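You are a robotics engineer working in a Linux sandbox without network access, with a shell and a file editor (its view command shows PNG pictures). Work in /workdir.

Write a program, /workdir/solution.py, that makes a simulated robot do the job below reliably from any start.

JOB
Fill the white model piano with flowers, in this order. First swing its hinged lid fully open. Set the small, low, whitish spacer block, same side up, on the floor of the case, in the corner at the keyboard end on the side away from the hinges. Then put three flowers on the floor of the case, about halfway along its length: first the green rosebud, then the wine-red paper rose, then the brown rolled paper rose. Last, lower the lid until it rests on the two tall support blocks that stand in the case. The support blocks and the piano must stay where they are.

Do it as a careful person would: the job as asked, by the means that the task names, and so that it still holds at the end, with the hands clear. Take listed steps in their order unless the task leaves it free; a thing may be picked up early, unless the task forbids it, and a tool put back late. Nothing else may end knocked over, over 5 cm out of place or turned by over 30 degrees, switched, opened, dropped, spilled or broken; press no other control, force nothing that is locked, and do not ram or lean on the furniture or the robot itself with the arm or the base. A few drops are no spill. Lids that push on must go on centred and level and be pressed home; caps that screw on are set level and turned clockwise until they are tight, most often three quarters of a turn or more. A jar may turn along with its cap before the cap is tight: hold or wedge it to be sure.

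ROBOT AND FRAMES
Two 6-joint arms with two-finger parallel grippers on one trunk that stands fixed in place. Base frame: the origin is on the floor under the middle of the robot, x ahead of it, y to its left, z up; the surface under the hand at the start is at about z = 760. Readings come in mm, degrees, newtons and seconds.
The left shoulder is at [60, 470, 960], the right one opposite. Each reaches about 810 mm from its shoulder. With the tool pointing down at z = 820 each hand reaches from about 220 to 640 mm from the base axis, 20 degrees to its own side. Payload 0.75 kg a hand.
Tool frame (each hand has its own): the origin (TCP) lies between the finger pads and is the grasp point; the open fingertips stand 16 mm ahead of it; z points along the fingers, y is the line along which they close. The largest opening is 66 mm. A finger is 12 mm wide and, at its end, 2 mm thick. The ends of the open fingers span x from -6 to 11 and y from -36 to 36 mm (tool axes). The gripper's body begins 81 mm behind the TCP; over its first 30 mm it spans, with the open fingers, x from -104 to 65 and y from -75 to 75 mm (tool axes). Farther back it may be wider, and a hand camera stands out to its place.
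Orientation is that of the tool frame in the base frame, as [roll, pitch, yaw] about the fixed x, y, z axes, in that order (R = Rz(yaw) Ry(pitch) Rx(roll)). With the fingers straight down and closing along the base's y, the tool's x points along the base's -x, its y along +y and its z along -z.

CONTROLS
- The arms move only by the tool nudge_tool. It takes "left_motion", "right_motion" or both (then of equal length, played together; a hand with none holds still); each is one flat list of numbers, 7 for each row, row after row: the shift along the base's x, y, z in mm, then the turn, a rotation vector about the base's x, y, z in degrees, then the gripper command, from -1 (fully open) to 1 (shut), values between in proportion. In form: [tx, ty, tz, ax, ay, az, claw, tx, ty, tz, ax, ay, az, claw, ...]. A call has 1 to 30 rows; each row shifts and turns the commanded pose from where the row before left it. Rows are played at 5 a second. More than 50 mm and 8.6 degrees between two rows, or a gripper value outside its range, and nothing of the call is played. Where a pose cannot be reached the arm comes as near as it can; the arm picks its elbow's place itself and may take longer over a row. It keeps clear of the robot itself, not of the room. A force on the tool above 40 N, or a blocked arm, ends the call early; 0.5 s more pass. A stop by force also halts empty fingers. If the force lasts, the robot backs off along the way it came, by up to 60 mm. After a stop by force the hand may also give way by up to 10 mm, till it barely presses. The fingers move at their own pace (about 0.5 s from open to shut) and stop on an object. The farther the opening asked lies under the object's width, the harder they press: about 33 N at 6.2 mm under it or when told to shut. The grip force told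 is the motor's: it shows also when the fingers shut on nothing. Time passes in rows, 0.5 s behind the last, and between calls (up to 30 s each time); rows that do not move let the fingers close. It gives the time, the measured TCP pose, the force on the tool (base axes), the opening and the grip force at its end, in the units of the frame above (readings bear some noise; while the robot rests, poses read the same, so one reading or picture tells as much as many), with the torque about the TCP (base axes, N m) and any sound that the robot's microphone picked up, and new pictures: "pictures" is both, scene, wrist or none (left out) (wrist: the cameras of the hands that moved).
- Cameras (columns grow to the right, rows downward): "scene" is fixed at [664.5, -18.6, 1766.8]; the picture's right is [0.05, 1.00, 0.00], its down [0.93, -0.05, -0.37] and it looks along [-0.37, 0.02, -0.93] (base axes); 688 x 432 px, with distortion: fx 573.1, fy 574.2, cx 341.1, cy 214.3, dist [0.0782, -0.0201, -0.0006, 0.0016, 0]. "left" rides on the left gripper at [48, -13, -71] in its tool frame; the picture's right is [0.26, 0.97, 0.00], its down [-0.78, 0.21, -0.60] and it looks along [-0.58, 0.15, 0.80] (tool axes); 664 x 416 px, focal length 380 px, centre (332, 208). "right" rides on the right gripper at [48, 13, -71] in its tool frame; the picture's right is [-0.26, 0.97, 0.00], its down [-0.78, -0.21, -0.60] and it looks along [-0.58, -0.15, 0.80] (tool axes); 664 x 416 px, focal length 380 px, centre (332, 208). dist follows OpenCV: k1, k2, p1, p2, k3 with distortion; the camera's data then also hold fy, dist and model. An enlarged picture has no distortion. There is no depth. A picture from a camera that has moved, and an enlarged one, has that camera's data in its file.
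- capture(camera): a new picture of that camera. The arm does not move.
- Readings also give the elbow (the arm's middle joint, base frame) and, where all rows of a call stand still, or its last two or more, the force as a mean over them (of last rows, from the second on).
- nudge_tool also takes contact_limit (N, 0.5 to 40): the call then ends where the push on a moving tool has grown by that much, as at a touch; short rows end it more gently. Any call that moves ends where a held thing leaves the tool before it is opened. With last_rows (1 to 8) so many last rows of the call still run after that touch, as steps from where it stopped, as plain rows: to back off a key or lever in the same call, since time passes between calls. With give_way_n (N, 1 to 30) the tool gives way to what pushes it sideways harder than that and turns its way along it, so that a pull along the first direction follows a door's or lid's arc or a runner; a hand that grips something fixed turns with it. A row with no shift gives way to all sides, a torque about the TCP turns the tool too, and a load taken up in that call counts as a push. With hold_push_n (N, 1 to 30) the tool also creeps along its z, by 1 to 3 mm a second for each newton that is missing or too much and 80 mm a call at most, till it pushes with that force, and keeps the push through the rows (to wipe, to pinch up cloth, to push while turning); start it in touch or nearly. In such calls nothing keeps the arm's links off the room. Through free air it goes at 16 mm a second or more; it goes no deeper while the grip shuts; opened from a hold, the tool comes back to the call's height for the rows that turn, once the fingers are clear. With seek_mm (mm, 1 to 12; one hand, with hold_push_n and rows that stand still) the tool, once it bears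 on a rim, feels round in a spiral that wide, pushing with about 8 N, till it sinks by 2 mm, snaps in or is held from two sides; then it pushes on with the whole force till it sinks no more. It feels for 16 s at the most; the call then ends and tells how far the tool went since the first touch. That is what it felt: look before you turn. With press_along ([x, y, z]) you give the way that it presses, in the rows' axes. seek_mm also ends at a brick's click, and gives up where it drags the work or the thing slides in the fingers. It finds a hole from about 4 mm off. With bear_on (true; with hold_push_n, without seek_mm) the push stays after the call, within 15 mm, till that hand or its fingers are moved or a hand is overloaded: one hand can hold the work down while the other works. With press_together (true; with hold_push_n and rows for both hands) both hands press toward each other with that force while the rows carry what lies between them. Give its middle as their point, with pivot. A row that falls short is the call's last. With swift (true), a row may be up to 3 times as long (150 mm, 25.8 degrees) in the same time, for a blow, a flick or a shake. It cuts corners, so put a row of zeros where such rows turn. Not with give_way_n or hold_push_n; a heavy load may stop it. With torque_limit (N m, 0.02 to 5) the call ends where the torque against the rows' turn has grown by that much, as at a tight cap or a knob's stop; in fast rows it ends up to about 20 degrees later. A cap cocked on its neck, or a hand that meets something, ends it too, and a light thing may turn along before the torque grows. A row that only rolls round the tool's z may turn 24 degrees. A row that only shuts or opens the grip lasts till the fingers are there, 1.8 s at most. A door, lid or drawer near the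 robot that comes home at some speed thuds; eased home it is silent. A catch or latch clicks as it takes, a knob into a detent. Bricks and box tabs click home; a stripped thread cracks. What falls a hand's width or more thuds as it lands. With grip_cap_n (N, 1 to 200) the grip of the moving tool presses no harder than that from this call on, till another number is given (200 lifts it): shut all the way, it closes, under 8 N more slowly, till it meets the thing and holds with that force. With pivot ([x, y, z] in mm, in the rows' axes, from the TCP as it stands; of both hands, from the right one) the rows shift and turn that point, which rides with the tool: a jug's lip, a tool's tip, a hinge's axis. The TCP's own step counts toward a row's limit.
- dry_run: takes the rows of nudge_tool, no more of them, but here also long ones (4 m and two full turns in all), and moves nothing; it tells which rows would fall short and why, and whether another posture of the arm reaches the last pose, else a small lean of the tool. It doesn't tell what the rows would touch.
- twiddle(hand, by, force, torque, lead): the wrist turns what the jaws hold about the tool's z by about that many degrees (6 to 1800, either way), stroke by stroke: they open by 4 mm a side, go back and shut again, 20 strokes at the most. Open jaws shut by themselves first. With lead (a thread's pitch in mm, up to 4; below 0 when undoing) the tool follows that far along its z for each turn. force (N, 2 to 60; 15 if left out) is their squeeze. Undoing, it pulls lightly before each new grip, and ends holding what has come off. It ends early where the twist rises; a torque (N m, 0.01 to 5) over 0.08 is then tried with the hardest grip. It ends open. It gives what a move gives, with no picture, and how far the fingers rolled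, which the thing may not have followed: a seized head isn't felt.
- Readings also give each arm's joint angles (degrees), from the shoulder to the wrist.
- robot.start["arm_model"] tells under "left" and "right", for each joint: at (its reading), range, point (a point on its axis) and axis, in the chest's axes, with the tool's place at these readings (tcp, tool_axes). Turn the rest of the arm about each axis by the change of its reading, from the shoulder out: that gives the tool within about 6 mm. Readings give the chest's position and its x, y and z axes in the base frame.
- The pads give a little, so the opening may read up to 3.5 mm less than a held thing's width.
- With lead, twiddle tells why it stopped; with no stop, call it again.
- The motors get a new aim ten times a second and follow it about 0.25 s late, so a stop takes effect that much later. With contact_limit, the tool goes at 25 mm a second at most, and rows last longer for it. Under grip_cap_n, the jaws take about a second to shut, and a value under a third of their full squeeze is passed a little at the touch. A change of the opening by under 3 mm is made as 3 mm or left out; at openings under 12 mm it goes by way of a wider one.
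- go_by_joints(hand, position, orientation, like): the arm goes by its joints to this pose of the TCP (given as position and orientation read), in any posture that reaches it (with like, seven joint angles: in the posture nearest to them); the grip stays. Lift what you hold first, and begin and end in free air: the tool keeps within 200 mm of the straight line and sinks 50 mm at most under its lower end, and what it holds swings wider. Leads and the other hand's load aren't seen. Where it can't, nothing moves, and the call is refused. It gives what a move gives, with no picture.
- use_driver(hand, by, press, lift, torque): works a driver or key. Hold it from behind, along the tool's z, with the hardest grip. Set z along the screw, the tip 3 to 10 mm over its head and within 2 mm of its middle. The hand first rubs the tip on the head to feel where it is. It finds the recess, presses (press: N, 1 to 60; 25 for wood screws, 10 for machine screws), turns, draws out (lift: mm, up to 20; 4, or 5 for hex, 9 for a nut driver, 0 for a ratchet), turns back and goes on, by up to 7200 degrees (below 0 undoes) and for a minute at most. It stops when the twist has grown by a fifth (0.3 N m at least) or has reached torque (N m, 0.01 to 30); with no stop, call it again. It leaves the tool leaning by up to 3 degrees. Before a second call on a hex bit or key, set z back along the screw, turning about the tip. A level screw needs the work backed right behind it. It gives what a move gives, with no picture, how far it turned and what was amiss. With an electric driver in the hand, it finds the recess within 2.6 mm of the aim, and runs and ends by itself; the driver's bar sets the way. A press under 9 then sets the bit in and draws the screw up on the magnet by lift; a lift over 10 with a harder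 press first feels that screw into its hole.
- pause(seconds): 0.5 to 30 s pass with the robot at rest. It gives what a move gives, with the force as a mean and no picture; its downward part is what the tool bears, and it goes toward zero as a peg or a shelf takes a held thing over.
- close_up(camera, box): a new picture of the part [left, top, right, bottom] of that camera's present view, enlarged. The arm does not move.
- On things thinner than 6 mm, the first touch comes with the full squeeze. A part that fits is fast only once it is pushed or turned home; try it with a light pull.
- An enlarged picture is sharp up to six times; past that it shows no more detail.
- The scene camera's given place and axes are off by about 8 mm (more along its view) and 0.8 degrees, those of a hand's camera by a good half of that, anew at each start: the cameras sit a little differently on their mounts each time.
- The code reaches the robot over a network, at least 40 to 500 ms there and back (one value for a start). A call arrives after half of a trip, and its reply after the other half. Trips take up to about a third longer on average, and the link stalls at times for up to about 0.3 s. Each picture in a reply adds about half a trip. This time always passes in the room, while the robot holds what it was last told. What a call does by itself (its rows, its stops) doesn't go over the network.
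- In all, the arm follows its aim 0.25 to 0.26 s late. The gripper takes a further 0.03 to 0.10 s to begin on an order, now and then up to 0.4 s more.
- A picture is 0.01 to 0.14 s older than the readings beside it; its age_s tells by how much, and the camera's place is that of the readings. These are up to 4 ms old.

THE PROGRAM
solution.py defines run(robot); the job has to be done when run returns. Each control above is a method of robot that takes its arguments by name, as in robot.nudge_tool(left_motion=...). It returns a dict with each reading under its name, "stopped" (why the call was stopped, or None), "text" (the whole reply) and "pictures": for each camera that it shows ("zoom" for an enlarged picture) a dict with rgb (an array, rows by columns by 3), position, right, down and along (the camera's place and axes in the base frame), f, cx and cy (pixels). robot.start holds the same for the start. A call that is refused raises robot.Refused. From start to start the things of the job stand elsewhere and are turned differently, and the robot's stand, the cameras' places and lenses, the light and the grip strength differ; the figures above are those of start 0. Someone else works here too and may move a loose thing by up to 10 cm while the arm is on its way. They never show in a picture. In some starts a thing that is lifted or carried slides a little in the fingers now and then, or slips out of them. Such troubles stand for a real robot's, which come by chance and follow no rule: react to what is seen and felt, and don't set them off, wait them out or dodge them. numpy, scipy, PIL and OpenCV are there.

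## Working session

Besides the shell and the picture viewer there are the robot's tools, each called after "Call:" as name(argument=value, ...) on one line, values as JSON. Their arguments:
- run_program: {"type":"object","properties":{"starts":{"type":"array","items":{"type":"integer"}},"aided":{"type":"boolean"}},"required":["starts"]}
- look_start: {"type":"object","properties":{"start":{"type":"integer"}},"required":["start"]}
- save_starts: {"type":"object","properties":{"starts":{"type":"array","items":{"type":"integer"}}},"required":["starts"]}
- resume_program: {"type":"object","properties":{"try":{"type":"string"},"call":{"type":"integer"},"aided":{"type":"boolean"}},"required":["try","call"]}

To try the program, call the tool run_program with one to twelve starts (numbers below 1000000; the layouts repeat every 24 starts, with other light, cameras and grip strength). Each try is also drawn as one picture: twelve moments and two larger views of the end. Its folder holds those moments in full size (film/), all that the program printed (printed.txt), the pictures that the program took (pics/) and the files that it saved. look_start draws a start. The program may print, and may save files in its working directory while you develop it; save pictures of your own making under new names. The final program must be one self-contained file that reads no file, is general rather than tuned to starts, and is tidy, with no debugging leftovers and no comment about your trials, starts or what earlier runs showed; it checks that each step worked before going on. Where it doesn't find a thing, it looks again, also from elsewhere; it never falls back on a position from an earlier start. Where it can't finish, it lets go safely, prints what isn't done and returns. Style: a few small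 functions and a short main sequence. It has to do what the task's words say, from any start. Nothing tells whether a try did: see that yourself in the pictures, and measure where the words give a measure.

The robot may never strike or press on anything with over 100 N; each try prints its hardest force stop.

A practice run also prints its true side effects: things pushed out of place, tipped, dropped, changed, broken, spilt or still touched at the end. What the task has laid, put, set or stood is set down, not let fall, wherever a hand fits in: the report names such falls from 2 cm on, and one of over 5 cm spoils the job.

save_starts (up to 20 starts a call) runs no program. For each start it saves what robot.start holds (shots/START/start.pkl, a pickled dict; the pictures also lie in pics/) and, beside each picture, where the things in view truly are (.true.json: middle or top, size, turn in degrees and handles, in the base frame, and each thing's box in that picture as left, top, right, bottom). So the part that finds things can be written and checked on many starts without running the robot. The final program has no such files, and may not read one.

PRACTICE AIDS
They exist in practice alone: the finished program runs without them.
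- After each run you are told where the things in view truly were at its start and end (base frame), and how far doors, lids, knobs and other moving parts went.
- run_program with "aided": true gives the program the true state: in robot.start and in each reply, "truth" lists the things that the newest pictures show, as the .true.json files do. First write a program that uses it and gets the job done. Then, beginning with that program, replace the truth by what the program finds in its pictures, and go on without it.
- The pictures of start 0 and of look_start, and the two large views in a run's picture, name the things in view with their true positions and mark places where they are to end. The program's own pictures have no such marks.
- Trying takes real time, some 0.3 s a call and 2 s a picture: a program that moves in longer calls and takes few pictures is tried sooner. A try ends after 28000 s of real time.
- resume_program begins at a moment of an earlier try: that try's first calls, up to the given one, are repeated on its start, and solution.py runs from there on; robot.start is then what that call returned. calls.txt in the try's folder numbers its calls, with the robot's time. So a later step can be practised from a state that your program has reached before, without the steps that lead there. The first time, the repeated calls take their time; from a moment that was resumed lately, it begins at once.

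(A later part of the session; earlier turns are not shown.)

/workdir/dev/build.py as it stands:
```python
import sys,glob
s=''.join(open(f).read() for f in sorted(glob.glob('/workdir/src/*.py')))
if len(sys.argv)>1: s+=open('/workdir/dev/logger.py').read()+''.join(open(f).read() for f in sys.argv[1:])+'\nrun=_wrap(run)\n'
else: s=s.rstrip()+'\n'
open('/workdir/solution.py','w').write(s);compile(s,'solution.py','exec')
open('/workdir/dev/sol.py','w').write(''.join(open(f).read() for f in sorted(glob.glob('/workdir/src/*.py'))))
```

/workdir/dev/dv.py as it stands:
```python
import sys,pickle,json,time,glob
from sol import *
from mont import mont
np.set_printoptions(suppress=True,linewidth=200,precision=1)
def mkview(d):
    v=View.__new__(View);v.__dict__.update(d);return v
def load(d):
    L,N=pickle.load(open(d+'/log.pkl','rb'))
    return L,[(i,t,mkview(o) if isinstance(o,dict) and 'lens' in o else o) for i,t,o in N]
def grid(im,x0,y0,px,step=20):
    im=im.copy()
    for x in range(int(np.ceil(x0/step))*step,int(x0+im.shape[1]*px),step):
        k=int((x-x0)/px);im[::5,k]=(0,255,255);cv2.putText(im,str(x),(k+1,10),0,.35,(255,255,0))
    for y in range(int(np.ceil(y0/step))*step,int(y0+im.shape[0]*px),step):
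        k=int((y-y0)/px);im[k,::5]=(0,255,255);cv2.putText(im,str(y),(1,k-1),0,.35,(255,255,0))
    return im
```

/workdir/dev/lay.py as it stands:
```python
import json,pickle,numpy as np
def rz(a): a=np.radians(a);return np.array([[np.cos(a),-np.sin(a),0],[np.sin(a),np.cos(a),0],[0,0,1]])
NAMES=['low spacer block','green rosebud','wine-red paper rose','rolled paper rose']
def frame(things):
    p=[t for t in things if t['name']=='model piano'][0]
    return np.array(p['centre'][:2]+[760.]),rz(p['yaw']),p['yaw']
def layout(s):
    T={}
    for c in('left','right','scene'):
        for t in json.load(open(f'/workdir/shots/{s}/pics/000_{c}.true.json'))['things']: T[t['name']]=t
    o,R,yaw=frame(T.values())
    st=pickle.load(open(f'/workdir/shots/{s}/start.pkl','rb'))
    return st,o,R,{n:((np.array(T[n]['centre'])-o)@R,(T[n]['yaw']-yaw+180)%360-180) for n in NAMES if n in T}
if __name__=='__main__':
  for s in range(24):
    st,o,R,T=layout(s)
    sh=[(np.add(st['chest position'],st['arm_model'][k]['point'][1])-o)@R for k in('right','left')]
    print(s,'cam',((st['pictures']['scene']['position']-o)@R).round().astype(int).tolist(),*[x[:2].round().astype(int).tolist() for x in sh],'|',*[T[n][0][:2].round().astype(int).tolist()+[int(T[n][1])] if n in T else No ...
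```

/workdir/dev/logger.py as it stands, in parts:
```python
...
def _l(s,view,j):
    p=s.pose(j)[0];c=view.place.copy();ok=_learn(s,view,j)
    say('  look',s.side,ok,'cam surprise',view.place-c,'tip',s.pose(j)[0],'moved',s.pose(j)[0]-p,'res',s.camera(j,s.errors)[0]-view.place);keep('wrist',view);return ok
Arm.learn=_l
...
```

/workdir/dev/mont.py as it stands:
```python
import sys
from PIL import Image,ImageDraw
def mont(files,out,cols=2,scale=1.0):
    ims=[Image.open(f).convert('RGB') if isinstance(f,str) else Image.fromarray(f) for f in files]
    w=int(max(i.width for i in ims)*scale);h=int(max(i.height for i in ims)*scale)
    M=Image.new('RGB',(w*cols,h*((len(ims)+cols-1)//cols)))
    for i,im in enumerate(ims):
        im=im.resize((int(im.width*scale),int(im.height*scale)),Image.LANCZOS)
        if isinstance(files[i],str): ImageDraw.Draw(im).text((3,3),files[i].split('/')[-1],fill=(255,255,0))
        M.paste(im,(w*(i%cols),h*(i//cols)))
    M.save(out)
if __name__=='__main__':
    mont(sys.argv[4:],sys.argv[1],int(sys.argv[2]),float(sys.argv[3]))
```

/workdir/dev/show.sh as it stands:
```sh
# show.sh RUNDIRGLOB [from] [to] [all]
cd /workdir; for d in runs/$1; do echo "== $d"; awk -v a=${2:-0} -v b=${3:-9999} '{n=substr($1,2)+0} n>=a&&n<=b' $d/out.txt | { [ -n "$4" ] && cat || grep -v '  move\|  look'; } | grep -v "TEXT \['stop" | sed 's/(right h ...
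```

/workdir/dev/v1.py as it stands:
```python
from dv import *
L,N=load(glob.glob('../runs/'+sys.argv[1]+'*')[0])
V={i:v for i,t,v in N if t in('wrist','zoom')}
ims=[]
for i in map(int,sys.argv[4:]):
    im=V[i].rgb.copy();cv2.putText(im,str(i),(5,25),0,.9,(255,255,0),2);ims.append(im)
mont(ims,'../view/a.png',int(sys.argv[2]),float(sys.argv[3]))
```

Call:
run_program(starts=[224,225,226,227,228,229,230,231,232,233,234,235])

```text
start 224: the program ran to its end; ended at 462 s after 248 calls; force stops 0; side effects: none; picture: runs/056_start224/film.png
truly, at the start (base frame, mm): piano lid middle [499.0, -68.0, 873.0], turned to 11.9 degrees (shut 12.0, open 96.0); low spacer block middle [424.0, -210.0, 768.0], turned -27.0 degrees; green rosebud middle [319.0, -76.0, 773.0], turned 101.0 degrees; piano case top [513.0, -57.0, 835.0], turned -135.0 degrees; wine-red paper rose middle [380.0, -134.0, 774.0], turned 143.0 degrees; rolled paper rose middle [570.0, 167.0, 768.0], turned -153.0 degrees; tall support block middle [530.0, -124.0, 853.0], turned -135.0 degrees; model piano middle [488.0, -78.0, 808.0], turned -135.0 degrees; sanding block middle [530.0, -361.0, 775.0], turned -45.0 degrees
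truly, at the end (base frame, mm): piano lid middle [499.0, -68.0, 873.0], turned to 11.9 degrees (shut 12.0, open 96.0); low spacer block middle [422.0, -64.0, 843.0], turned 135.0 degrees; green rosebud middle [500.0, -42.0, 848.0], turned 141.0 degrees; piano case top [513.0, -57.0, 835.0], turned -135.0 degrees; wine-red paper rose middle [523.0, -78.0, 849.0], turned 164.0 degrees; rolled paper rose middle [483.0, -65.0, 843.0], turned 166.0 degrees; piece of cream muslin middle [449.0, -721.0, 860.0], its own corners [[473.0, -599.0, 861.0], [329.0, -734.0, 861.0], [422.0, -838.0, 861.0], [566.0, -703.0, 861.0]], 100% lying open; sanding block middle [530.0, -361.0, 775.0], turned -45.0 degrees; sponge middle [647.0, -484.0, 776.0]
truly, parts that move: piano lid turns from 12 (shut) to 96 (open) degrees: 11.9 at the start, 11.9 to 96 on the way, 11.9 at the end
Trouble: the rolled paper rose is not where it was

start 225: the program ran to its end; ended at 482 s after 256 calls; force stops 0; side effects: none; picture: runs/056_start225/film.png
truly, at the start (base frame, mm): piano lid middle [499.0, -68.0, 873.0], turned to 11.9 degrees (shut 12.0, open 96.0); low spacer block middle [447.0, -194.0, 768.0], turned -173.0 degrees; green rosebud middle [330.0, -97.0, 773.0], turned -113.0 degrees; piano case top [513.0, -57.0, 835.0], turned -135.0 degrees; wine-red paper rose middle [374.0, -156.0, 774.0], turned 115.0 degrees; rolled paper rose middle [624.0, 184.0, 768.0], turned -47.0 degrees; tall support block middle [445.0, -38.0, 853.0], turned -135.0 degrees; tall support block middle [530.0, -124.0, 853.0], turned -135.0 degrees; model piano middle [488.0, -78.0, 808.0], turned -135.0 degrees
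truly, at the end (base frame, mm): piano lid middle [499.0, -68.0, 873.0], turned to 11.9 degrees (shut 12.0, open 96.0); piano case top [513.0, -57.0, 835.0], turned -135.0 degrees; rolled paper rose middle [485.0, -73.0, 843.0], turned -23.0 degrees; sanding block middle [530.0, -361.0, 775.0], turned -45.0 degrees; piece of cream muslin middle [449.0, -721.0, 860.0], its own corners [[473.0, -599.0, 861.0], [329.0, -734.0, 861.0], [422.0, -837.0, 861.0], [566.0, -703.0, 861.0]], 100% lying open; tall support block middle [530.0, -124.0, 853.0], turned -135.0 degrees; sponge middle [647.0, -484.0, 776.0]
truly, parts that move: piano lid turns from 12 (shut) to 96 (open) degrees: 11.9 at the start, 11.9 to 96 on the way, 11.9 at the end

start 226: the program ran to its end; ended at 828 s after 412 calls; force stops 0; side effects: none; picture: runs/056_start226/film.png
truly, at the start (base frame, mm): piano lid middle [499.0, -68.0, 873.0], turned to 11.9 degrees (shut 12.0, open 96.0); low spacer block middle [446.0, -198.0, 768.0], turned -105.0 degrees; piano case front corner top [415.0, -68.0, 835.0], turned -135.0 degrees; green rosebud middle [289.0, -70.0, 773.0], turned -79.0 degrees; piano case top [513.0, -57.0, 835.0], turned -135.0 degrees; wine-red paper rose middle [368.0, -141.0, 774.0], turned -21.0 degrees; rolled paper rose middle [549.0, 187.0, 768.0], turned 19.0 degrees; tall support block middle [530.0, -124.0, 853.0], turned -135.0 degrees; model piano middle [488.0, -78.0, 808.0], turned -135.0 degrees; sanding block middle [530.0, -361.0, 775.0], turned -45.0 degrees
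truly, at the end (base frame, mm): piano lid middle [499.0, -68.0, 873.0], turned to 11.9 degrees (shut 12.0, open 96.0); piano case front corner top [414.0, -68.0, 835.0], turned -135.0 degrees; green rosebud middle [500.0, -39.0, 848.0], turned -82.0 degrees; piano case top [513.0, -57.0, 835.0], turned -135.0 degrees; rolled paper rose middle [483.0, -68.0, 843.0], turned 1.0 degrees; piece of cream muslin middle [449.0, -721.0, 860.0], its own corners [[473.0, -599.0, 861.0], [329.0, -734.0, 861.0], [422.0, -837.0, 861.0], [566.0, -703.0, 861.0]], 100% lying open; sanding block middle [530.0, -361.0, 775.0], turned -45.0 degrees; sponge middle [647.0, -484.0, 776.0]
truly, parts that move: piano lid turns from 12 (shut) to 96 (open) degrees: 11.9 at the start, 11.9 to 96 on the way, 11.9 at the end
Trouble: the wine-red paper rose is not in the right hand

start 227: the program ran to its end; ended at 947 s after 358 calls; force stops 0; side effects: none; picture: runs/056_start227/film.png
truly, at the start (base frame, mm): piano lid middle [499.0, -68.0, 873.0], turned to 11.9 degrees (shut 12.0, open 96.0); low spacer block middle [450.0, -194.0, 768.0], turned -173.0 degrees; green rosebud middle [302.0, -59.0, 773.0], turned 165.0 degrees; piano case top [513.0, -57.0, 835.0], turned -135.0 degrees; wine-red paper rose middle [366.0, -166.0, 774.0], turned -114.0 degrees; rolled paper rose middle [516.0, 143.0, 768.0], turned -20.0 degrees; tall support block middle [530.0, -124.0, 853.0], turned -135.0 degrees; model piano middle [488.0, -78.0, 808.0], turned -135.0 degrees
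truly, at the end (base frame, mm): piano lid middle [551.0, -17.0, 923.0], turned to 96.0 degrees (shut 12.0, open 96.0); low spacer block middle [423.0, -65.0, 843.0], turned -130.0 degrees; piano case front corner top [415.0, -68.0, 835.0], turned -135.0 degrees; green rosebud middle [502.0, -30.0, 848.0], turned -116.0 degrees; piano case top [513.0, -57.0, 835.0], turned -135.0 degrees; wine-red paper rose middle [440.0, -85.0, 774.0], turned -161.0 degrees; rolled paper rose middle [374.0, 20.0, 768.0], turned 87.0 degrees; piece of cream muslin middle [449.0, -721.0, 860.0], its own corners [[473.0, -599.0, 861.0], [329.0, -734.0, 861.0], [422.0, -837.0, 861.0], [566.0, -703.0, 861.0]], 100% lying open; sanding block middle [530.0, -361.0, 775.0], turned -45.0 degrees; tall support block middle [530.0, -124.0, 853.0], turned -135.0 degrees; sponge middle [647.0, -484.0, 776.0]
truly, parts that move: piano lid turns from 12 (shut) to 96 (open) degrees: 11.9 at the start, 11.9 to 96 on the way, 96 at the end
Trouble: the wine-red paper rose is not where it was
Trouble: the wine-red paper rose is not in the right hand
Trouble: no hand reaches the wine-red paper rose
Trouble: no hand reaches the wine-red paper rose
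Trouble: no hand reaches the wine-red paper rose
Trouble: no hand reaches the wine-red paper rose
Trouble: no hand reaches the wine-red paper rose
Trouble: no hand reaches the wine-red paper rose
Not done: set the wine-red paper rose in the case; set the rolled paper rose in the case; see that all lie in their places; lower the lid

start 228: the program ran to its end; ended at 609 s after 233 calls; force stops 0; side effects: none; picture: runs/056_start228/film.png
truly, at the start (base frame, mm): piano lid middle [499.0, -68.0, 873.0], turned to 11.9 degrees (shut 12.0, open 96.0); low spacer block middle [373.0, -131.0, 768.0], turned -86.0 degrees; piano case front corner top [415.0, -68.0, 835.0], turned -135.0 degrees; green rosebud middle [313.0, -61.0, 773.0], turned -33.0 degrees; piano case top [513.0, -57.0, 835.0], turned -135.0 degrees; wine-red paper rose middle [405.0, -191.0, 774.0], turned -153.0 degrees; rolled paper rose middle [580.0, 34.0, 768.0], turned 156.0 degrees; tall support block middle [445.0, -38.0, 853.0], turned -135.0 degrees; tall support block middle [530.0, -124.0, 853.0], turned -135.0 degrees; model piano middle [488.0, -78.0, 808.0], turned -135.0 degrees
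truly, at the end (base frame, mm): piano lid middle [499.0, -68.0, 873.0], turned to 11.9 degrees (shut 12.0, open 96.0); piano case top [513.0, -57.0, 835.0], turned -135.0 degrees; wine-red paper rose middle [527.0, -69.0, 849.0], turned 166.0 degrees; rolled paper rose middle [483.0, -74.0, 843.0], turned 0.0 degrees; piece of cream muslin middle [449.0, -721.0, 860.0], its own corners [[473.0, -599.0, 861.0], [329.0, -734.0, 861.0], [422.0, -837.0, 861.0], [566.0, -703.0, 861.0]], 100% lying open; sanding block middle [530.0, -361.0, 775.0], turned -45.0 degrees; sponge middle [647.0, -484.0, 776.0]
truly, parts that move: piano lid turns from 12 (shut) to 96 (open) degrees: 11.9 at the start, 11.9 to 96 on the way, 11.9 at the end
Trouble: no hand reaches the rolled paper rose
Trouble: no hand reaches the rolled paper rose
Trouble: no hand reaches the rolled paper rose
Trouble: no hand reaches the rolled paper rose
Trouble: no hand reaches the rolled paper rose
Trouble: no hand reaches the rolled paper rose

start 229: the program ran to its end; ended at 472 s after 240 calls; force stops 0; side effects: none; picture: runs/056_start229/film.png
truly, at the start (base frame, mm): piano lid middle [499.0, -68.0, 873.0], turned to 11.9 degrees (shut 12.0, open 96.0); low spacer block middle [434.0, -204.0, 768.0], turned -72.0 degrees; piano case front corner top [415.0, -68.0, 835.0], turned -135.0 degrees; green rosebud middle [330.0, -89.0, 773.0], turned 175.0 degrees; piano case top [513.0, -57.0, 835.0], turned -135.0 degrees; wine-red paper rose middle [380.0, -134.0, 774.0], turned 150.0 degrees; rolled paper rose middle [484.0, 109.0, 768.0], turned -99.0 degrees; tall support block middle [530.0, -124.0, 853.0], turned -135.0 degrees; model piano middle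 [488.0, -78.0, 808.0], turned -135.0 degrees
truly, at the end (base frame, mm): piano lid middle [499.0, -68.0, 873.0], turned to 11.9 degrees (shut 12.0, open 96.0); green rosebud middle [503.0, -39.0, 848.0], turned -174.0 degrees; piano case top [513.0, -57.0, 835.0], turned -135.0 degrees; rolled paper rose middle [485.0, -77.0, 843.0], turned 64.0 degrees; sanding block middle [530.0, -361.0, 775.0], turned -45.0 degrees; piece of cream muslin middle [449.0, -721.0, 860.0], its own corners [[473.0, -599.0, 861.0], [329.0, -734.0, 861.0], [422.0, -837.0, 861.0], [566.0, -703.0, 861.0]], 100% lying open; tall support block middle [530.0, -124.0, 853.0], turned -135.0 degrees; sponge middle [647.0, -484.0, 776.0]
truly, parts that move: piano lid turns from 12 (shut) to 96 (open) degrees: 11.9 at the start, 11.9 to 96 on the way, 11.9 at the end
Trouble: the spacer block is not where it was

start 230: the program ran to its end; ended at 464 s after 204 calls; force stops 0; side effects: none; picture: runs/056_start230/film.png
truly, at the start (base frame, mm): piano lid middle [499.0, -68.0, 873.0], turned to 11.9 degrees (shut 12.0, open 96.0); low spacer block middle [465.0, -206.0, 768.0], turned -31.0 degrees; piano case front corner top [415.0, -68.0, 835.0], turned -135.0 degrees; green rosebud middle [368.0, -124.0, 773.0], turned -21.0 degrees; piano case top [513.0, -57.0, 835.0], turned -135.0 degrees; wine-red paper rose middle [398.0, -182.0, 774.0], turned 32.0 degrees; rolled paper rose middle [549.0, 114.0, 768.0], turned 155.0 degrees; tall support block middle [445.0, -38.0, 853.0], turned -135.0 degrees; tall support block middle [530.0, -124.0, 853.0], turned -135.0 degrees; model piano middle [488.0, -78.0, 808.0], turned -135.0 degrees
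truly, at the end (base frame, mm): piano lid middle [499.0, -68.0, 873.0], turned to 11.9 degrees (shut 12.0, open 96.0); piano case top [513.0, -57.0, 835.0], turned -135.0 degrees; rolled paper rose middle [481.0, -66.0, 843.0], turned -87.0 degrees; piece of cream muslin middle [449.0, -721.0, 860.0], its own corners [[473.0, -599.0, 861.0], [329.0, -734.0, 861.0], [422.0, -837.0, 861.0], [566.0, -703.0, 861.0]], 100% lying open; sanding block middle [530.0, -361.0, 775.0], turned -45.0 degrees; sponge middle [647.0, -484.0, 776.0]
truly, parts that move: piano lid turns from 12 (shut) to 96 (open) degrees: 11.9 at the start, 11.9 to 96 on the way, 11.9 at the end

start 231: the program ran to its end; ended at 544 s after 312 calls; force stops 0; side effects: none; picture: runs/056_start231/film.png
truly, at the start (base frame, mm): piano lid middle [499.0, -68.0, 873.0], turned to 11.9 degrees (shut 12.0, open 96.0); low spacer block middle [409.0, -147.0, 768.0], turned -61.0 degrees; piano case front corner top [415.0, -68.0, 835.0], turned -135.0 degrees; green rosebud middle [303.0, -29.0, 773.0], turned -125.0 degrees; piano case top [513.0, -57.0, 835.0], turned -135.0 degrees; wine-red paper rose middle [324.0, -89.0, 774.0], turned 157.0 degrees; rolled paper rose middle [489.0, 101.0, 768.0], turned 82.0 degrees; tall support block middle [530.0, -124.0, 853.0], turned -135.0 degrees; model piano middle [488.0, -78.0, 808.0], turned -135.0 degrees; sanding block middle [530.0, -361.0, 775.0], turned -45.0 degrees
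truly, at the end (base frame, mm): piano lid middle [499.0, -68.0, 873.0], turned to 11.9 degrees (shut 12.0, open 96.0); piano case front corner top [415.0, -68.0, 835.0], turned -135.0 degrees; green rosebud middle [500.0, -39.0, 848.0], turned 17.0 degrees; piano case top [513.0, -57.0, 835.0], turned -135.0 degrees; wine-red paper rose middle [526.0, -71.0, 849.0], turned -165.0 degrees; rolled paper rose middle [486.0, -73.0, 843.0], turned -124.0 degrees; piece of cream muslin middle [449.0, -721.0, 860.0], its own corners [[473.0, -599.0, 861.0], [329.0, -734.0, 861.0], [422.0, -838.0, 861.0], [566.0, -703.0, 861.0]], 100% lying open; sanding block middle [530.0, -361.0, 775.0], turned -45.0 degrees; sponge middle [647.0, -484.0, 776.0]
truly, parts that move: piano lid turns from 12 (shut) to 96 (open) degrees: 11.9 at the start, 11.9 to 96 on the way, 11.9 at the end
Trouble: the wine-red paper rose is not in the right hand

start 232: the program ran to its end; ended at 433 s after 206 calls; force stops 0; side effects: none; picture: runs/056_start232/film.png
truly, at the start (base frame, mm): piano lid middle [499.0, -68.0, 873.0], turned to 11.9 degrees (shut 12.0, open 96.0); low spacer block middle [375.0, -151.0, 768.0], turned -31.0 degrees; piano case front corner top [415.0, -68.0, 835.0], turned -135.0 degrees; green rosebud middle [310.0, -25.0, 773.0], turned 15.0 degrees; piano case top [513.0, -57.0, 835.0], turned -135.0 degrees; wine-red paper rose middle [342.0, -110.0, 774.0], turned 142.0 degrees; rolled paper rose middle [600.0, 172.0, 768.0], turned 123.0 degrees; tall support block middle [530.0, -124.0, 853.0], turned -135.0 degrees; model piano middle [488.0, -78.0, 808.0], turned -135.0 degrees
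truly, at the end (base frame, mm): piano lid middle [499.0, -68.0, 873.0], turned to 11.9 degrees (shut 12.0, open 96.0); green rosebud middle [498.0, -44.0, 848.0], turned 158.0 degrees; piano case top [513.0, -57.0, 835.0], turned -135.0 degrees; rolled paper rose middle [484.0, -70.0, 843.0], turned -140.0 degrees; sanding block middle [530.0, -361.0, 775.0], turned -45.0 degrees; piece of cream muslin middle [449.0, -721.0, 860.0], its own corners [[473.0, -599.0, 861.0], [329.0, -734.0, 861.0], [422.0, -837.0, 861.0], [566.0, -703.0, 861.0]], 100% lying open; sponge middle [647.0, -484.0, 776.0]
truly, parts that move: piano lid turns from 12 (shut) to 96 (open) degrees: 11.9 at the start, 11.9 to 96 on the way, 11.9 at the end

start 233: the program ran to its end; ended at 463 s after 196 calls; force stops 0; side effects: none; picture: runs/056_start233/film.png
truly, at the start (base frame, mm): piano lid middle [499.0, -68.0, 873.0], turned to 11.9 degrees (shut 12.0, open 96.0); low spacer block middle [454.0, -206.0, 768.0], turned 153.0 degrees; piano case front corner top [415.0, -68.0, 835.0], turned -135.0 degrees; green rosebud middle [351.0, -127.0, 773.0], turned -127.0 degrees; piano case top [513.0, -57.0, 835.0], turned -135.0 degrees; wine-red paper rose middle [402.0, -163.0, 774.0], turned 76.0 degrees; rolled paper rose middle [438.0, 85.0, 768.0], turned -179.0 degrees; tall support block middle [530.0, -124.0, 853.0], turned -135.0 degrees; model piano middle [488.0, -78.0, 808.0], turned -135.0 degrees
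truly, at the end (base frame, mm): piano lid middle [499.0, -68.0, 873.0], turned to 11.9 degrees (shut 12.0, open 96.0); piano case top [513.0, -57.0, 835.0], turned -135.0 degrees; rolled paper rose middle [485.0, -72.0, 843.0], turned -106.0 degrees; piece of cream muslin middle [449.0, -721.0, 860.0], its own corners [[473.0, -599.0, 861.0], [329.0, -734.0, 861.0], [422.0, -838.0, 861.0], [566.0, -703.0, 861.0]], 100% lying open; sanding block middle [530.0, -361.0, 775.0], turned -45.0 degrees; sponge middle [647.0, -484.0, 776.0]
truly, parts that move: piano lid turns from 12 (shut) to 96 (open) degrees: 11.9 at the start, 11.9 to 96 on the way, 11.9 at the end

start 234: the program ran to its end; ended at 480 s after 228 calls; force stops 0; side effects: none; picture: runs/056_start234/film.png
truly, at the start (base frame, mm): piano lid middle [499.0, -68.0, 873.0], turned to 11.9 degrees (shut 12.0, open 96.0); low spacer block middle [444.0, -185.0, 768.0], turned 27.0 degrees; piano case front corner top [415.0, -68.0, 835.0], turned -135.0 degrees; green rosebud middle [311.0, -24.0, 773.0], turned -125.0 degrees; piano case top [513.0, -57.0, 835.0], turned -135.0 degrees; wine-red paper rose middle [359.0, -154.0, 774.0], turned 131.0 degrees; rolled paper rose middle [503.0, 159.0, 768.0], turned -149.0 degrees; tall support block middle [530.0, -124.0, 853.0], turned -135.0 degrees; model piano middle [488.0, -78.0, 808.0], turned -135.0 degrees; sanding block middle [530.0, -361.0, 775.0], turned -45.0 degrees
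truly, at the end (base frame, mm): piano lid middle [499.0, -68.0, 873.0], turned to 11.9 degrees (shut 12.0, open 96.0); green rosebud middle [499.0, -38.0, 848.0], turned 7.0 degrees; piano case top [513.0, -57.0, 835.0], turned -135.0 degrees; rolled paper rose middle [488.0, -75.0, 843.0], turned -28.0 degrees; piece of cream muslin middle [449.0, -721.0, 860.0], its own corners [[473.0, -599.0, 861.0], [329.0, -734.0, 861.0], [422.0, -838.0, 861.0], [566.0, -703.0, 861.0]], 100% lying open; sanding block middle [530.0, -361.0, 775.0], turned -45.0 degrees; sponge middle [647.0, -484.0, 776.0]
truly, parts that move: piano lid turns from 12 (shut) to 96 (open) degrees: 11.9 at the start, 11.9 to 96 on the way, 11.9 at the end

start 235: the program ran to its end; ended at 487 s after 227 calls; force stops 0; side effects: none; picture: runs/056_start235/film.png
truly, at the start (base frame, mm): piano lid middle [499.0, -68.0, 873.0], turned to 11.9 degrees (shut 12.0, open 96.0); low spacer block middle [441.0, -212.0, 768.0], turned -1.0 degrees; piano case front corner top [415.0, -68.0, 835.0], turned -135.0 degrees; green rosebud middle [350.0, -114.0, 773.0], turned 119.0 degrees; piano case top [513.0, -57.0, 835.0], turned -135.0 degrees; wine-red paper rose middle [381.0, -158.0, 774.0], turned 45.0 degrees; rolled paper rose middle [494.0, 76.0, 768.0], turned -28.0 degrees; tall support block middle [530.0, -124.0, 853.0], turned -135.0 degrees; model piano middle [488.0, -78.0, 808.0], turned -135.0 degrees
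truly, at the end (base frame, mm): piano lid middle [499.0, -68.0, 873.0], turned to 11.9 degrees (shut 12.0, open 96.0); piano case front corner top [415.0, -68.0, 835.0], turned -135.0 degrees; piano case top [513.0, -57.0, 835.0], turned -135.0 degrees; rolled paper rose middle [485.0, -75.0, 843.0], turned 91.0 degrees; piece of cream muslin middle [449.0, -721.0, 860.0], its own corners [[473.0, -599.0, 861.0], [329.0, -734.0, 861.0], [422.0, -838.0, 861.0], [566.0, -703.0, 861.0]], 100% lying open; sanding block middle [530.0, -361.0, 775.0], turned -45.0 degrees; sponge middle [647.0, -484.0, 776.0]
truly, parts that move: piano lid turns from 12 (shut) to 96 (open) degrees: 11.9 at the start, 11.9 to 96 on the way, 11.9 at the end
```

```bash
cd /workdir; python3 dev/build.py dev/trace.py
```

```text
(no output)
```

Call:
run_program(starts=[211,226,227,228,231], aided=true)

```text
start 211: the program ran to its end; ended at 437 s after 230 calls; force stops 0; side effects: none; picture: runs/057_start211/film.png
truly, at the start (base frame, mm): piano lid middle [499.0, -68.0, 873.0], turned to 11.9 degrees (shut 12.0, open 96.0); low spacer block middle [441.0, -212.0, 768.0], turned -1.0 degrees; piano case front corner top [415.0, -68.0, 835.0], turned -135.0 degrees; green rosebud middle [350.0, -114.0, 773.0], turned 119.0 degrees; piano case top [513.0, -57.0, 835.0], turned -135.0 degrees; wine-red paper rose middle [381.0, -158.0, 774.0], turned 45.0 degrees; rolled paper rose middle [494.0, 76.0, 768.0], turned -28.0 degrees; model piano middle [488.0, -78.0, 808.0], turned -135.0 degrees; sanding block middle [530.0, -361.0, 775.0], turned -45.0 degrees
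truly, at the end (base frame, mm): piano lid middle [499.0, -68.0, 873.0], turned to 11.9 degrees (shut 12.0, open 96.0); piano case top [513.0, -57.0, 835.0], turned -135.0 degrees; rolled paper rose middle [485.0, -73.0, 843.0], turned 114.0 degrees; piece of cream muslin middle [449.0, -721.0, 860.0], its own corners [[473.0, -599.0, 861.0], [329.0, -734.0, 861.0], [422.0, -838.0, 861.0], [566.0, -703.0, 861.0]], 100% lying open; sanding block middle [530.0, -361.0, 775.0], turned -45.0 degrees; sponge middle [647.0, -484.0, 776.0]
truly, parts that move: piano lid turns from 12 (shut) to 96 (open) degrees: 11.9 at the start, 11.9 to 96 on the way, 11.9 at the end

start 226: the program ran to its end; ended at 584 s after 246 calls; force stops 0; side effects: none; picture: runs/057_start226/film.png
truly, at the start (base frame, mm): piano lid middle [499.0, -68.0, 873.0], turned to 11.9 degrees (shut 12.0, open 96.0); low spacer block middle [446.0, -198.0, 768.0], turned -105.0 degrees; piano case front corner top [415.0, -68.0, 835.0], turned -135.0 degrees; green rosebud middle [289.0, -70.0, 773.0], turned -79.0 degrees; piano case top [513.0, -57.0, 835.0], turned -135.0 degrees; wine-red paper rose middle [368.0, -141.0, 774.0], turned -21.0 degrees; rolled paper rose middle [549.0, 187.0, 768.0], turned 19.0 degrees; tall support block middle [530.0, -124.0, 853.0], turned -135.0 degrees; model piano middle [488.0, -78.0, 808.0], turned -135.0 degrees; sanding block middle [530.0, -361.0, 775.0], turned -45.0 degrees
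truly, at the end (base frame, mm): piano lid middle [499.0, -68.0, 873.0], turned to 11.9 degrees (shut 12.0, open 96.0); green rosebud middle [498.0, -42.0, 848.0], turned -83.0 degrees; piano case top [513.0, -57.0, 835.0], turned -135.0 degrees; rolled paper rose middle [483.0, -69.0, 843.0], turned 169.0 degrees; sanding block middle [530.0, -361.0, 775.0], turned -45.0 degrees; piece of cream muslin middle [449.0, -721.0, 860.0], its own corners [[473.0, -599.0, 861.0], [329.0, -734.0, 861.0], [422.0, -837.0, 861.0], [566.0, -703.0, 861.0]], 100% lying open; tall support block middle [530.0, -124.0, 853.0], turned -135.0 degrees
truly, parts that move: piano lid turns from 12 (shut) to 96 (open) degrees: 11.9 at the start, 11.9 to 96 on the way, 11.9 at the end
Trouble: the wine-red paper rose is not where it was

start 227: the program ran to its end; ended at 520 s after 231 calls; force stops 0; side effects: none; picture: runs/057_start227/film.png
truly, at the start (base frame, mm): piano lid middle [499.0, -68.0, 873.0], turned to 11.9 degrees (shut 12.0, open 96.0); low spacer block middle [450.0, -194.0, 768.0], turned -173.0 degrees; green rosebud middle [302.0, -59.0, 773.0], turned 165.0 degrees; piano case top [513.0, -57.0, 835.0], turned -135.0 degrees; wine-red paper rose middle [366.0, -166.0, 774.0], turned -114.0 degrees; rolled paper rose middle [516.0, 143.0, 768.0], turned -20.0 degrees; tall support block middle [530.0, -124.0, 853.0], turned -135.0 degrees; model piano middle [488.0, -78.0, 808.0], turned -135.0 degrees
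truly, at the end (base frame, mm): piano lid middle [499.0, -68.0, 873.0], turned to 11.9 degrees (shut 12.0, open 96.0); green rosebud middle [501.0, -30.0, 848.0], turned -117.0 degrees; piano case top [513.0, -57.0, 835.0], turned -135.0 degrees; rolled paper rose middle [487.0, -73.0, 843.0], turned 153.0 degrees; sanding block middle [530.0, -361.0, 775.0], turned -45.0 degrees; piece of cream muslin middle [449.0, -721.0, 860.0], its own corners [[473.0, -599.0, 861.0], [329.0, -734.0, 861.0], [422.0, -837.0, 861.0], [566.0, -703.0, 861.0]], 100% lying open; tall support block middle [530.0, -124.0, 853.0], turned -135.0 degrees
truly, parts that move: piano lid turns from 12 (shut) to 96 (open) degrees: 11.9 at the start, 11.9 to 96 on the way, 11.9 at the end

start 228: the program ran to its end; ended at 860 s after 230 calls; force stops 0; side effects: none; picture: runs/057_start228/film.png
truly, at the start (base frame, mm): piano lid middle [499.0, -68.0, 873.0], turned to 11.9 degrees (shut 12.0, open 96.0); low spacer block middle [373.0, -131.0, 768.0], turned -86.0 degrees; piano case front corner top [415.0, -68.0, 835.0], turned -135.0 degrees; green rosebud middle [313.0, -61.0, 773.0], turned -33.0 degrees; piano case top [513.0, -57.0, 835.0], turned -135.0 degrees; wine-red paper rose middle [405.0, -191.0, 774.0], turned -153.0 degrees; rolled paper rose middle [580.0, 34.0, 768.0], turned 156.0 degrees; tall support block middle [445.0, -38.0, 853.0], turned -135.0 degrees; tall support block middle [530.0, -124.0, 853.0], turned -135.0 degrees; model piano middle [488.0, -78.0, 808.0], turned -135.0 degrees
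truly, at the end (base frame, mm): piano lid middle [499.0, -68.0, 873.0], turned to 11.9 degrees (shut 12.0, open 96.0); low spacer block middle [373.0, -131.0, 768.0], turned -86.0 degrees; green rosebud middle [313.0, -61.0, 773.0], turned -33.0 degrees; piano case top [513.0, -57.0, 835.0], turned -135.0 degrees; wine-red paper rose middle [405.0, -191.0, 774.0], turned -153.0 degrees; piece of cream muslin middle [449.0, -721.0, 860.0], its own corners [[473.0, -599.0, 861.0], [329.0, -734.0, 861.0], [422.0, -837.0, 861.0], [566.0, -703.0, 861.0]], 100% lying open; sanding block middle [530.0, -361.0, 775.0], turned -45.0 degrees; sponge middle [647.0, -484.0, 776.0]
truly, parts that move: piano lid turns from 12 (shut) to 96 (open) degrees: 11.9 at the start, 11.9 to 11.9 on the way, 11.9 at the end
Trouble: no hand reaches the rolled paper rose
Trouble: the rolled paper rose is not where it was
Trouble: the rolled paper rose is not in the left hand
Trouble: the rolled paper rose is not in the left hand
Trouble: the rolled paper rose is not where it was
Trouble: no hand reaches the rolled paper rose
Trouble: no hand reaches the rolled paper rose
Trouble: no hand reaches the rolled paper rose
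Not done: bring the things within reach; open the lid; set the spacer block in the case; set the green rosebud in the case; set the wine-red paper rose in the case; set the rolled paper rose in the case; see that all lie in their places; lower the lid

start 231: the program ran to its end; ended at 458 s after 243 calls; force stops 0; side effects: none; picture: runs/057_start231/film.png
truly, at the start (base frame, mm): piano lid middle [499.0, -68.0, 873.0], turned to 11.9 degrees (shut 12.0, open 96.0); low spacer block middle [409.0, -147.0, 768.0], turned -61.0 degrees; piano case front corner top [415.0, -68.0, 835.0], turned -135.0 degrees; green rosebud middle [303.0, -29.0, 773.0], turned -125.0 degrees; piano case top [513.0, -57.0, 835.0], turned -135.0 degrees; wine-red paper rose middle [324.0, -89.0, 774.0], turned 157.0 degrees; rolled paper rose middle [489.0, 101.0, 768.0], turned 82.0 degrees; tall support block middle [530.0, -124.0, 853.0], turned -135.0 degrees; model piano middle [488.0, -78.0, 808.0], turned -135.0 degrees; sanding block middle [530.0, -361.0, 775.0], turned -45.0 degrees
truly, at the end (base frame, mm): piano lid middle [499.0, -68.0, 873.0], turned to 11.9 degrees (shut 12.0, open 96.0); piano case front corner top [415.0, -68.0, 835.0], turned -135.0 degrees; green rosebud middle [501.0, -39.0, 848.0], turned 17.0 degrees; piano case top [513.0, -57.0, 835.0], turned -135.0 degrees; wine-red paper rose middle [528.0, -68.0, 849.0], turned 166.0 degrees; rolled paper rose middle [487.0, -72.0, 843.0], turned -125.0 degrees; piece of cream muslin middle [449.0, -721.0, 860.0], its own corners [[473.0, -599.0, 861.0], [329.0, -734.0, 861.0], [422.0, -838.0, 861.0], [566.0, -703.0, 861.0]], 100% lying open; sanding block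 middle [530.0, -361.0, 775.0], turned -45.0 degrees; sponge middle [647.0, -484.0, 776.0]
truly, parts that move: piano lid turns from 12 (shut) to 96 (open) degrees: 11.9 at the start, 11.9 to 96 on the way, 11.9 at the end
```

```bash
cd /workdir/dev; N=75 bash show.sh 057_start228 0 95 all | sed 's/cam surprise//; s/F \[[^]]*\]//' | cut -c1-140
```

```text
== runs/057_start228
[1] move right 11 to [ 360.1 -441.8 1100.1] err [-0.4 0.2 -1.1] q [ 6. -10. 91. -0. 99. 5.]  w 65.9
[2] move left 14 to [ 360.1 441.8 1100.1] err [-0.1 -0.3 -0.8] q [ -6. -10. 90. 0. 99. -5.]  w 65.9
[18] survey -> None (23s)
[18] find spacer -> [118.3 -43.4 0. ] 50 T [118.8 -43.8 8. ] tilt 0
[18] find green -> [ 111.2 -134.7 0. ] 38 T [ 111.7 -135.8 13. ] tilt 0
[18] find wine-r -> [135.6 21.5 0. ] 70 T [138.6 21.2 14. ] tilt 0
[18] find rolled -> [-143.5 -14.5 0. ] 82 T [-144.2 -14.1 8. ] tilt 0
[18] look left True  [ 28.3 -19.7 -8.4] tip [ 60.8 -233.3 329.6] moved [ 26.3 -15.7 -6.2] res [-0. 0. 0.]
[19] move left 11 to [-191.5 -151.1 193.2] err [-0.4 -0.2 -1. ] q [-32. 28. 68. -2. 72. 3.]  w 65.9
[20] look left True  [ -3.9 -11.3 -0.4] tip [-196.3 -161.9 192.3] moved [ -4.5 -10.9 -0.1] res [0. 0. 0.]
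[21] move left 7 to [-224.1 -133.7 154.5] err [-0.7 0.1 -2.7] q [-26. 42. 51. -14. 81. 56.]  w 65.9
[22] look left True  [ 1.3 -0.4 -0.4] tip [-223.5 -135. 151.1] moved [ 1.2 -1.2 -0.4] res [-0.2 0. 0. ]
[22] find_mount left -> True
[23] move left 12 to [-275.7 -458.1 338.2] err [1.3 0.1 1.6] q [ -6. -10. 90. 0. 99. -5.]  w 65.9
[23] look right True  [ 24.3 -18.1 -0.7] tip [ 206.5 -123.4 337.1] moved [ 24.6 -15.7 0.4] res [-0. 0. 0.]
[24] move right 9 to [165. 30. 200.] err [-0.1 1.1 -2.6] q [37. 14. 88. 1. 78. -3.]  w 65.9
[25] look right True  [3.3 8.3 0.1] tip [168.1 39.2 197.1] moved [ 3.1 8.1 -0.2] res [ 0. -0.1 -0.1]
[26] move right 7 to [165. 30. 160.] err [-0.2 -0.6 -1.9] q [38. 16. 93. 1. 71. 42.]  w 65.9
[27] look right True  [ 2.1 -5.4 0.5] tip [164.5 24.4 158.5] moved [-0.3 -5. 0.3] res [-0.1 0.4 -0. ]
[27] find_mount right -> True
[27] PRINT Trouble: no hand reaches the rolled paper rose
[27] free_hand right -> None
[27] free_hand left -> None
[28] move right 10 to [346. 170.1 338.3] err [ 0.4 -0.4 1.6] q [ 5. -10. 90. -0. 99. 5.]  w 65.9
[30] find spacer -> [118.3 -43.4 0. ] 50 T [118.8 -43.8 8. ] tilt 0
[30] find green -> [ 111.3 -134.8 0. ] 25 T [ 111.7 -135.8 13. ] tilt 0
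[30] find wine-r -> [135.6 21.5 0. ] 69 T [138.6 21.2 14. ] tilt 0
[30] find rolled -> [-143.4 -14.7 0. ] 79 T [-144.2 -14.1 8. ] tilt 0
[30] plan -> [-143.4 -14.7 0. ] yaw 244 lean 45 open 44 room 11.5
[31] move left 24 to [-157.2 -42.9 38.9] err [-1. -1.2 -2. ] q [-29. 52. 66. -52. 40. 77.]  w 44.1
[32] look left True  [ 0.2 -0.9 -0.3] tip [-157.7 -44.4 37.3] moved [ 0. -0.8 -0.7] res [-0. 0.1 0. ]
[32] match rolled -> 0.23 [-52.5 279.8 0. ] 64 T [-48.1 -41. 8. ] tilt 0
[32] PRINT Trouble: the rolled paper rose is not where it was
[32] free_hand right -> None
[33] move left 4 to [-166.9 -63.3 58.6] err [ 0.2 -0.6 -5. ] q [-27. 47. 72. -54. 40. 80.]  w 44.1
[33] free_hand left -> None
[34] move left 18 to [-276.8 -457.7 338.6] err [0.7 1.7 3.8] q [ -6. -10. 90. 0. 99. -6.]  w 44.1
[36] find spacer -> [118.3 -43.4 0. ] 50 T [118.8 -43.8 8. ] tilt 0
[36] find green -> [ 111.1 -134.7 0. ] 40 T [ 111.7 -135.8 13. ] tilt 0
[36] find wine-r -> [135.6 21.6 0. ] 69 T [138.6 21.2 14. ] tilt 0
[49] move left 21 to [-150. -150. 70.] err [-0.9 1. 1.9] q [-34. 42. 66. -10. 69. 59.]  w 65.9
[50] look left True  [-0.3 0.1 0.4] tip [-151. -148.6 72.5] moved [-0.2 0.3 0.3] res [ 0. -0. -0.1]
[51] move left 7 to [-270. -150. 70.] err [0.1 0.1 1.1] q [-24. 46. 59. -5. 68. 23.]  w 65.9
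[52] look left True  [ 0.3 -0.3 0. ] tip [-270. -150.2 71.1] moved [ 0.2 -0.1 0. ] res [-0.1 0.1 -0. ]
[53] move left 8 to [ -30. -210. 70.] err [-0.8 -0.6 -2.1] q [-50. 28. 92. 0. 52. -6.]  w 65.9
[54] look left True  [-0.2 0.7 0.4] tip [ -30.7 -210.3 68. ] moved [0.1 0.3 0.2] res [ 0.2 -0.1 -0.2]
[55] move left 14 to [-276.4 -457.6 339. ] err [-0.1 1. 2.3] q [ -6. -10. 90. 0. 99. -6.]  w 65.9
[56] move right 14 to [90. 90. 70.] err [ 0.4 0.9 -2.2] q [ 28. 34. 83. 11. 58. -68.]  w 65.9
[57] look right True  [ 0.3 0.7 -0.7] tip [90.6 91.6 67.2] moved [ 0.3 0.6 -0.7] res [-0. -0. 0.]
[58] move right 14 to [348.2 169. 338.4] err [ 0.6 -0.7 2.2] q [ 5. -10. 90. -0. 100. 5.]  w 65.9
[59] move left 18 to [ 30. -150. 70.] err [1.5 0.9 0.3] q [-56. 41. 69. 1. 63. -12.]  w 65.9
[60] look left True  [-0.2 -0.4 0.1] tip [ 31.4 -149.4 70.2] moved [-0.1 -0.2 0. ] res [ 0.1 0.1 -0.1]
[61] move left 18 to [-276.4 -457.5 338.6] err [ 1.3 -0.4 1.6] q [ -6. -10. 90. 0. 99. -6.]  w 65.9
[62] move right 14 to [ 30. 150. 70.] err [ 0.1 1.3 -2.5] q [ 24. 50. 53. 10. 73. -69.]  w 65.9
[63] look right True  [ 0.4 -0.2 -0.2] tip [ 30.4 151.4 65.8] moved [ 0.5 -0. -0.2] res [-0.1 0.1 0. ]
[64] move right 6 to [150. 30. 70.] err [-0.1 0.4 -0.7] q [ 34. 22. 104. 12. 49. -64.]  w 65.9
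[65] look right True  [-0. 0.2 0.4] tip [149.9 30.5 69.7] moved [0.1 0.1 0.2] res [ 0. -0. -0.1]
[66] move right 16 to [348.2 169.4 338.9] err [ 1.3 -0.6 2.2] q [ 5. -10. 90. 0. 99. 5.]  w 65.9
[67] move left 26 to [-150. -90. 130.] err [-1.1 1.8 0.4] q [-41. 49. 44. 9. 78. 137.]  w 65.9
[68] look left True  [-0.5 0.1 0.3] tip [-151.2 -88.1 130.6] moved [-0.2 0.2 0.2] res [ 0. 0. -0.1]
[69] move left 20 to [-330. -150. 70.] err [-0.8 -0.8 -1.9] q [-18. 53. 47. -6. 74. 28.]  w 65.9
[70] look left True  [ 0.8 -0.6 -0.2] tip [-330.5 -151.1 68.1] moved [ 0.3 -0.3 -0.1] res [-0.5 0.2 0.1]
[70] look_by_hand rolled -> True (23s)
[70] find rolled -> [-403.6 -79.8 0. ] -70 T [-48.1 -41. 8. ] tilt 0 (25s)
[70] plan -> [-403.6 -79.8 0. ] yaw -40 lean 45 open 44 room 18.0
[71] move left 13 to [-379.5 -100. 38.9] err [-1.5 -0.8 -1.7] q [-24. 51. 68. 46. 30. -65.]  w 44.1
[72] look left False  [0. 0. 0.] tip [-381. -100.8 37.4] moved [0. 0. 0.] res [0. 0. 0.]
[72] match rolled -> 0.46 [-414.8 -80.5 0. ] -24 T [-48.1 -41. 8. ] tilt 0
[72] plan -> [-414.8 -80.5 0. ] yaw 291 lean 45 open 44 room 18.0
[73] move left 8 to [-403.7 -109.9 38.9] err [ 0.8 0.8 -1.7] q [-13. 50. 72. -31. 19. 37.]  w 44.1
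[74] look left False  [0. 0. 0.] tip [-402.9 -109.2 37.2] moved [0. 0. 0.] res [0. 0. 0.]
[74] match rolled -> 0.42 [-412.4 -87.1 0. ] -63 T [-48.1 -41. 8. ] tilt 0
[75] move left 2 to [-407.9 -100.3 26.9] err [ 0.4 -0.8 -0.1] q [-13. 52. 68. -30. 19. 36.]  w 44.1
[76] move left 5 to [-414.7 -82.5 7.8] err [-2.2 1.1 5.3] q [-13. 58. 59. -25. 22. 30.]  w 44.1
```

```bash
cd /workdir/dev; cat > p11.py <<'E'
"""per tap: order/width/mean force/move of the rose. p11.py GLOB [min taps]"""
from dv import *
from lay import NAMES,rz
def pinches(d):
    L,N=load(d);P=[];cur=None
    def T(r):
        t=[t for t in r.get('truth') or [] if t['name']==NAMES[2]];return np.array([*t[0]['centre'],t[0]['yaw']]) if t else np.full(4,np.nan)
    for i,(c,k,r) in enumerate(L):
        m=k.get('right_motion',[])
        if len(m)==21 and k.get('grip_cap_n')==200 and i+9<len(L):
            order=(1-m[-1])*33
            if not cur or order>cur[-1][1] or i-cur[-1][0]>25: cur=[];P.append(cur)
            F=np.mean([L[j][2]['right_grasp_force'] for j in range(i+1,i+9) if 'right_grasp_force' in L[j][2]])
            lift=len(L[i+9][1].get('right_motion',[]))>21 and i+18<len(L) and all(len(L[j][1].get('right_motion',[]))==7 for j in range(i+10,i+18))
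            F2=np.mean([L[j][2]['right_grasp_force'] for j in range(i+10,i+18)]) if lift else np.nan
            cur.append((i,order,L[i+8][2].get('right_width',0),F,F2,np.linalg.norm((T(L[i+8][2])-T(L[i-1][2]))[:2]),(T(L[i+17][2])-T(L[i][2]))[2] if lift else np.nan,bool(r['stopped'])))
    return P
if __name__=='__main__':
  for d in sorted(glob.glob('../runs/'+sys.argv[1])):
    for p in pinches(d):
        if len(p)>=int((sys.argv+[0])[2]): print(d[-3:],' | '.join(f'{o:.1f}{w-o:+.1f} {F:.2f}'+(f'>{F2:.2f} z{z:.0f}' if F2==F2 else '')+(f' m{m:.0f}' if m>1.6 else '')+'!'*s for i,o,w,F,F2,m,z,s in p[:11] if F>.13 or m>1.6))
E
python3 p11.py '055_start15[01]'; python3 p11.py '054*'
```

```text
150 27.3-0.2 0.33 | 26.7+0.6 0.35 | 25.5-0.2 0.69>0.72 z7
150 27.3+0.2 0.28 | 26.7-0.1 0.30 | 26.1-0.4 0.54>0.44 z7!
150 26.1-0.1 0.42>0.41 z6
150 27.3-0.2 0.28 | 26.7+0.4 0.28 | 26.1+0.3 0.34 | 25.5+0.5 0.16 | 24.9+0.2 0.64>0.69 z8
150 26.0+0.2 0.49>0.08 z0 | 25.4-0.1 0.36>0.35 z8
151 27.2+0.0 0.26 | 26.0-0.2 0.34 | 25.4+0.2 0.05 m5 | 24.8+0.1 0.26 | 24.2-0.4 0.51>0.04 z0 m3
151 27.3-0.3 0.39>0.31 z8
151 29.0-0.1 0.09 m2 | 27.2-0.2 0.39>0.49 z9
151 29.0+0.1 0.05 m2 | 26.0-0.4 0.04 m16
151 27.2-0.4 0.14 | 26.6+0.4 0.36>0.28 z8
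151 29.0-0.1 0.03 m2 | 27.2-0.2 0.33 | 26.0-1.9 0.88! | 25.4-1.6 0.99! | 24.8-1.2 1.01! | 24.2-0.8 1.12>1.27 z8!
151 25.5-0.2 0.06 m2 | 24.3+1.2 0.10 m2 | 23.7-0.3 0.24 m2
151 29.0+0.1 0.05 m2 | 28.4-0.5 0.46>0.26 z8
212 26.7-0.3 0.39>0.32 z4
213 26.7-0.4 0.52>0.35 z6
214 29.7+0.3 0.11 m2 | 26.1-0.2 0.49>0.74 z8
215 26.6+0.1 0.34 | 26.0-0.2 0.44>0.40 z7
216 27.2-0.3 0.59>0.50 z6
216 27.9-0.3 0.26 | 27.3-0.4 0.47>0.54 z5
217 28.4-0.3 0.60>0.51 z8
218 26.1-0.2 0.59>0.30 z3
219 26.7+0.1 0.36>0.35 z8
220 26.1-0.2 0.70>0.51 z5
221 28.4+0.1 0.39>0.25 z4 | 27.8-0.1 0.34 m4 | 26.6-0.1 0.64>0.06 z0 | 25.4-1.6 0.91! | 24.8-1.8 1.12! | 24.2+0.4 0.06 m9!
221 27.9-0.2 0.29 | 26.7-1.7 0.90! | 26.1+0.0 0.47>0.42 z4
222 27.2-0.3 0.07 m2 | 26.0-0.2 0.33 m2 | 24.8+0.4 0.56>0.64 z5
223 26.6+0.3 0.38>0.28 z8
223 27.9-0.4 0.31 | 26.7-0.2 0.28 | 26.1-0.3 0.66>0.61 z7
```

```bash
cd /workdir/dev; python3 v1.py 057_start228 2 0.7 32 68 70 74; N=30 bash show.sh 057_start228 77 300 | grep -v "free_hand\|find spacer\|find green\|find wine" | cut -c1-120
```

```text
== runs/057_start228
[84] PRINT Trouble: the rolled paper rose is not in the left hand
[102] look_by_hand rolled -> True
[102] find rolled -> [-401.9 -77.3 0. ] -67 T [-48.1 -41. 8. ] tilt 0
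[102] plan -> [-401.9 -77.3 0. ] yaw -52 lean 45 open 44 room 18.0
[104] match rolled -> 0.47 [-408. -79.5 0. ] -40 T [-48.1 -41. 8. ] tilt 0
[114] PRINT Trouble: the rolled paper rose is not in the left hand
[134] look_by_hand rolled -> True
[134] find rolled -> [-388.8 -106.2 0. ] 80 T [-48.1 -41. 8. ] tilt 0
[134] plan -> [-388.8 -106.2 0. ] yaw 320 lean 45 open 44 room 18.0
[136] match rolled -> 0.00 None
[136] PRINT Trouble: the rolled paper rose is not where it was
[165] look_by_hand rolled -> True (15s)
[165] find rolled -> [-387.2 -66.2 0. ] -62 T [-48.1 -41. 8. ] tilt 0 (17s)
[166] PRINT Trouble: no hand reaches the rolled paper rose
```

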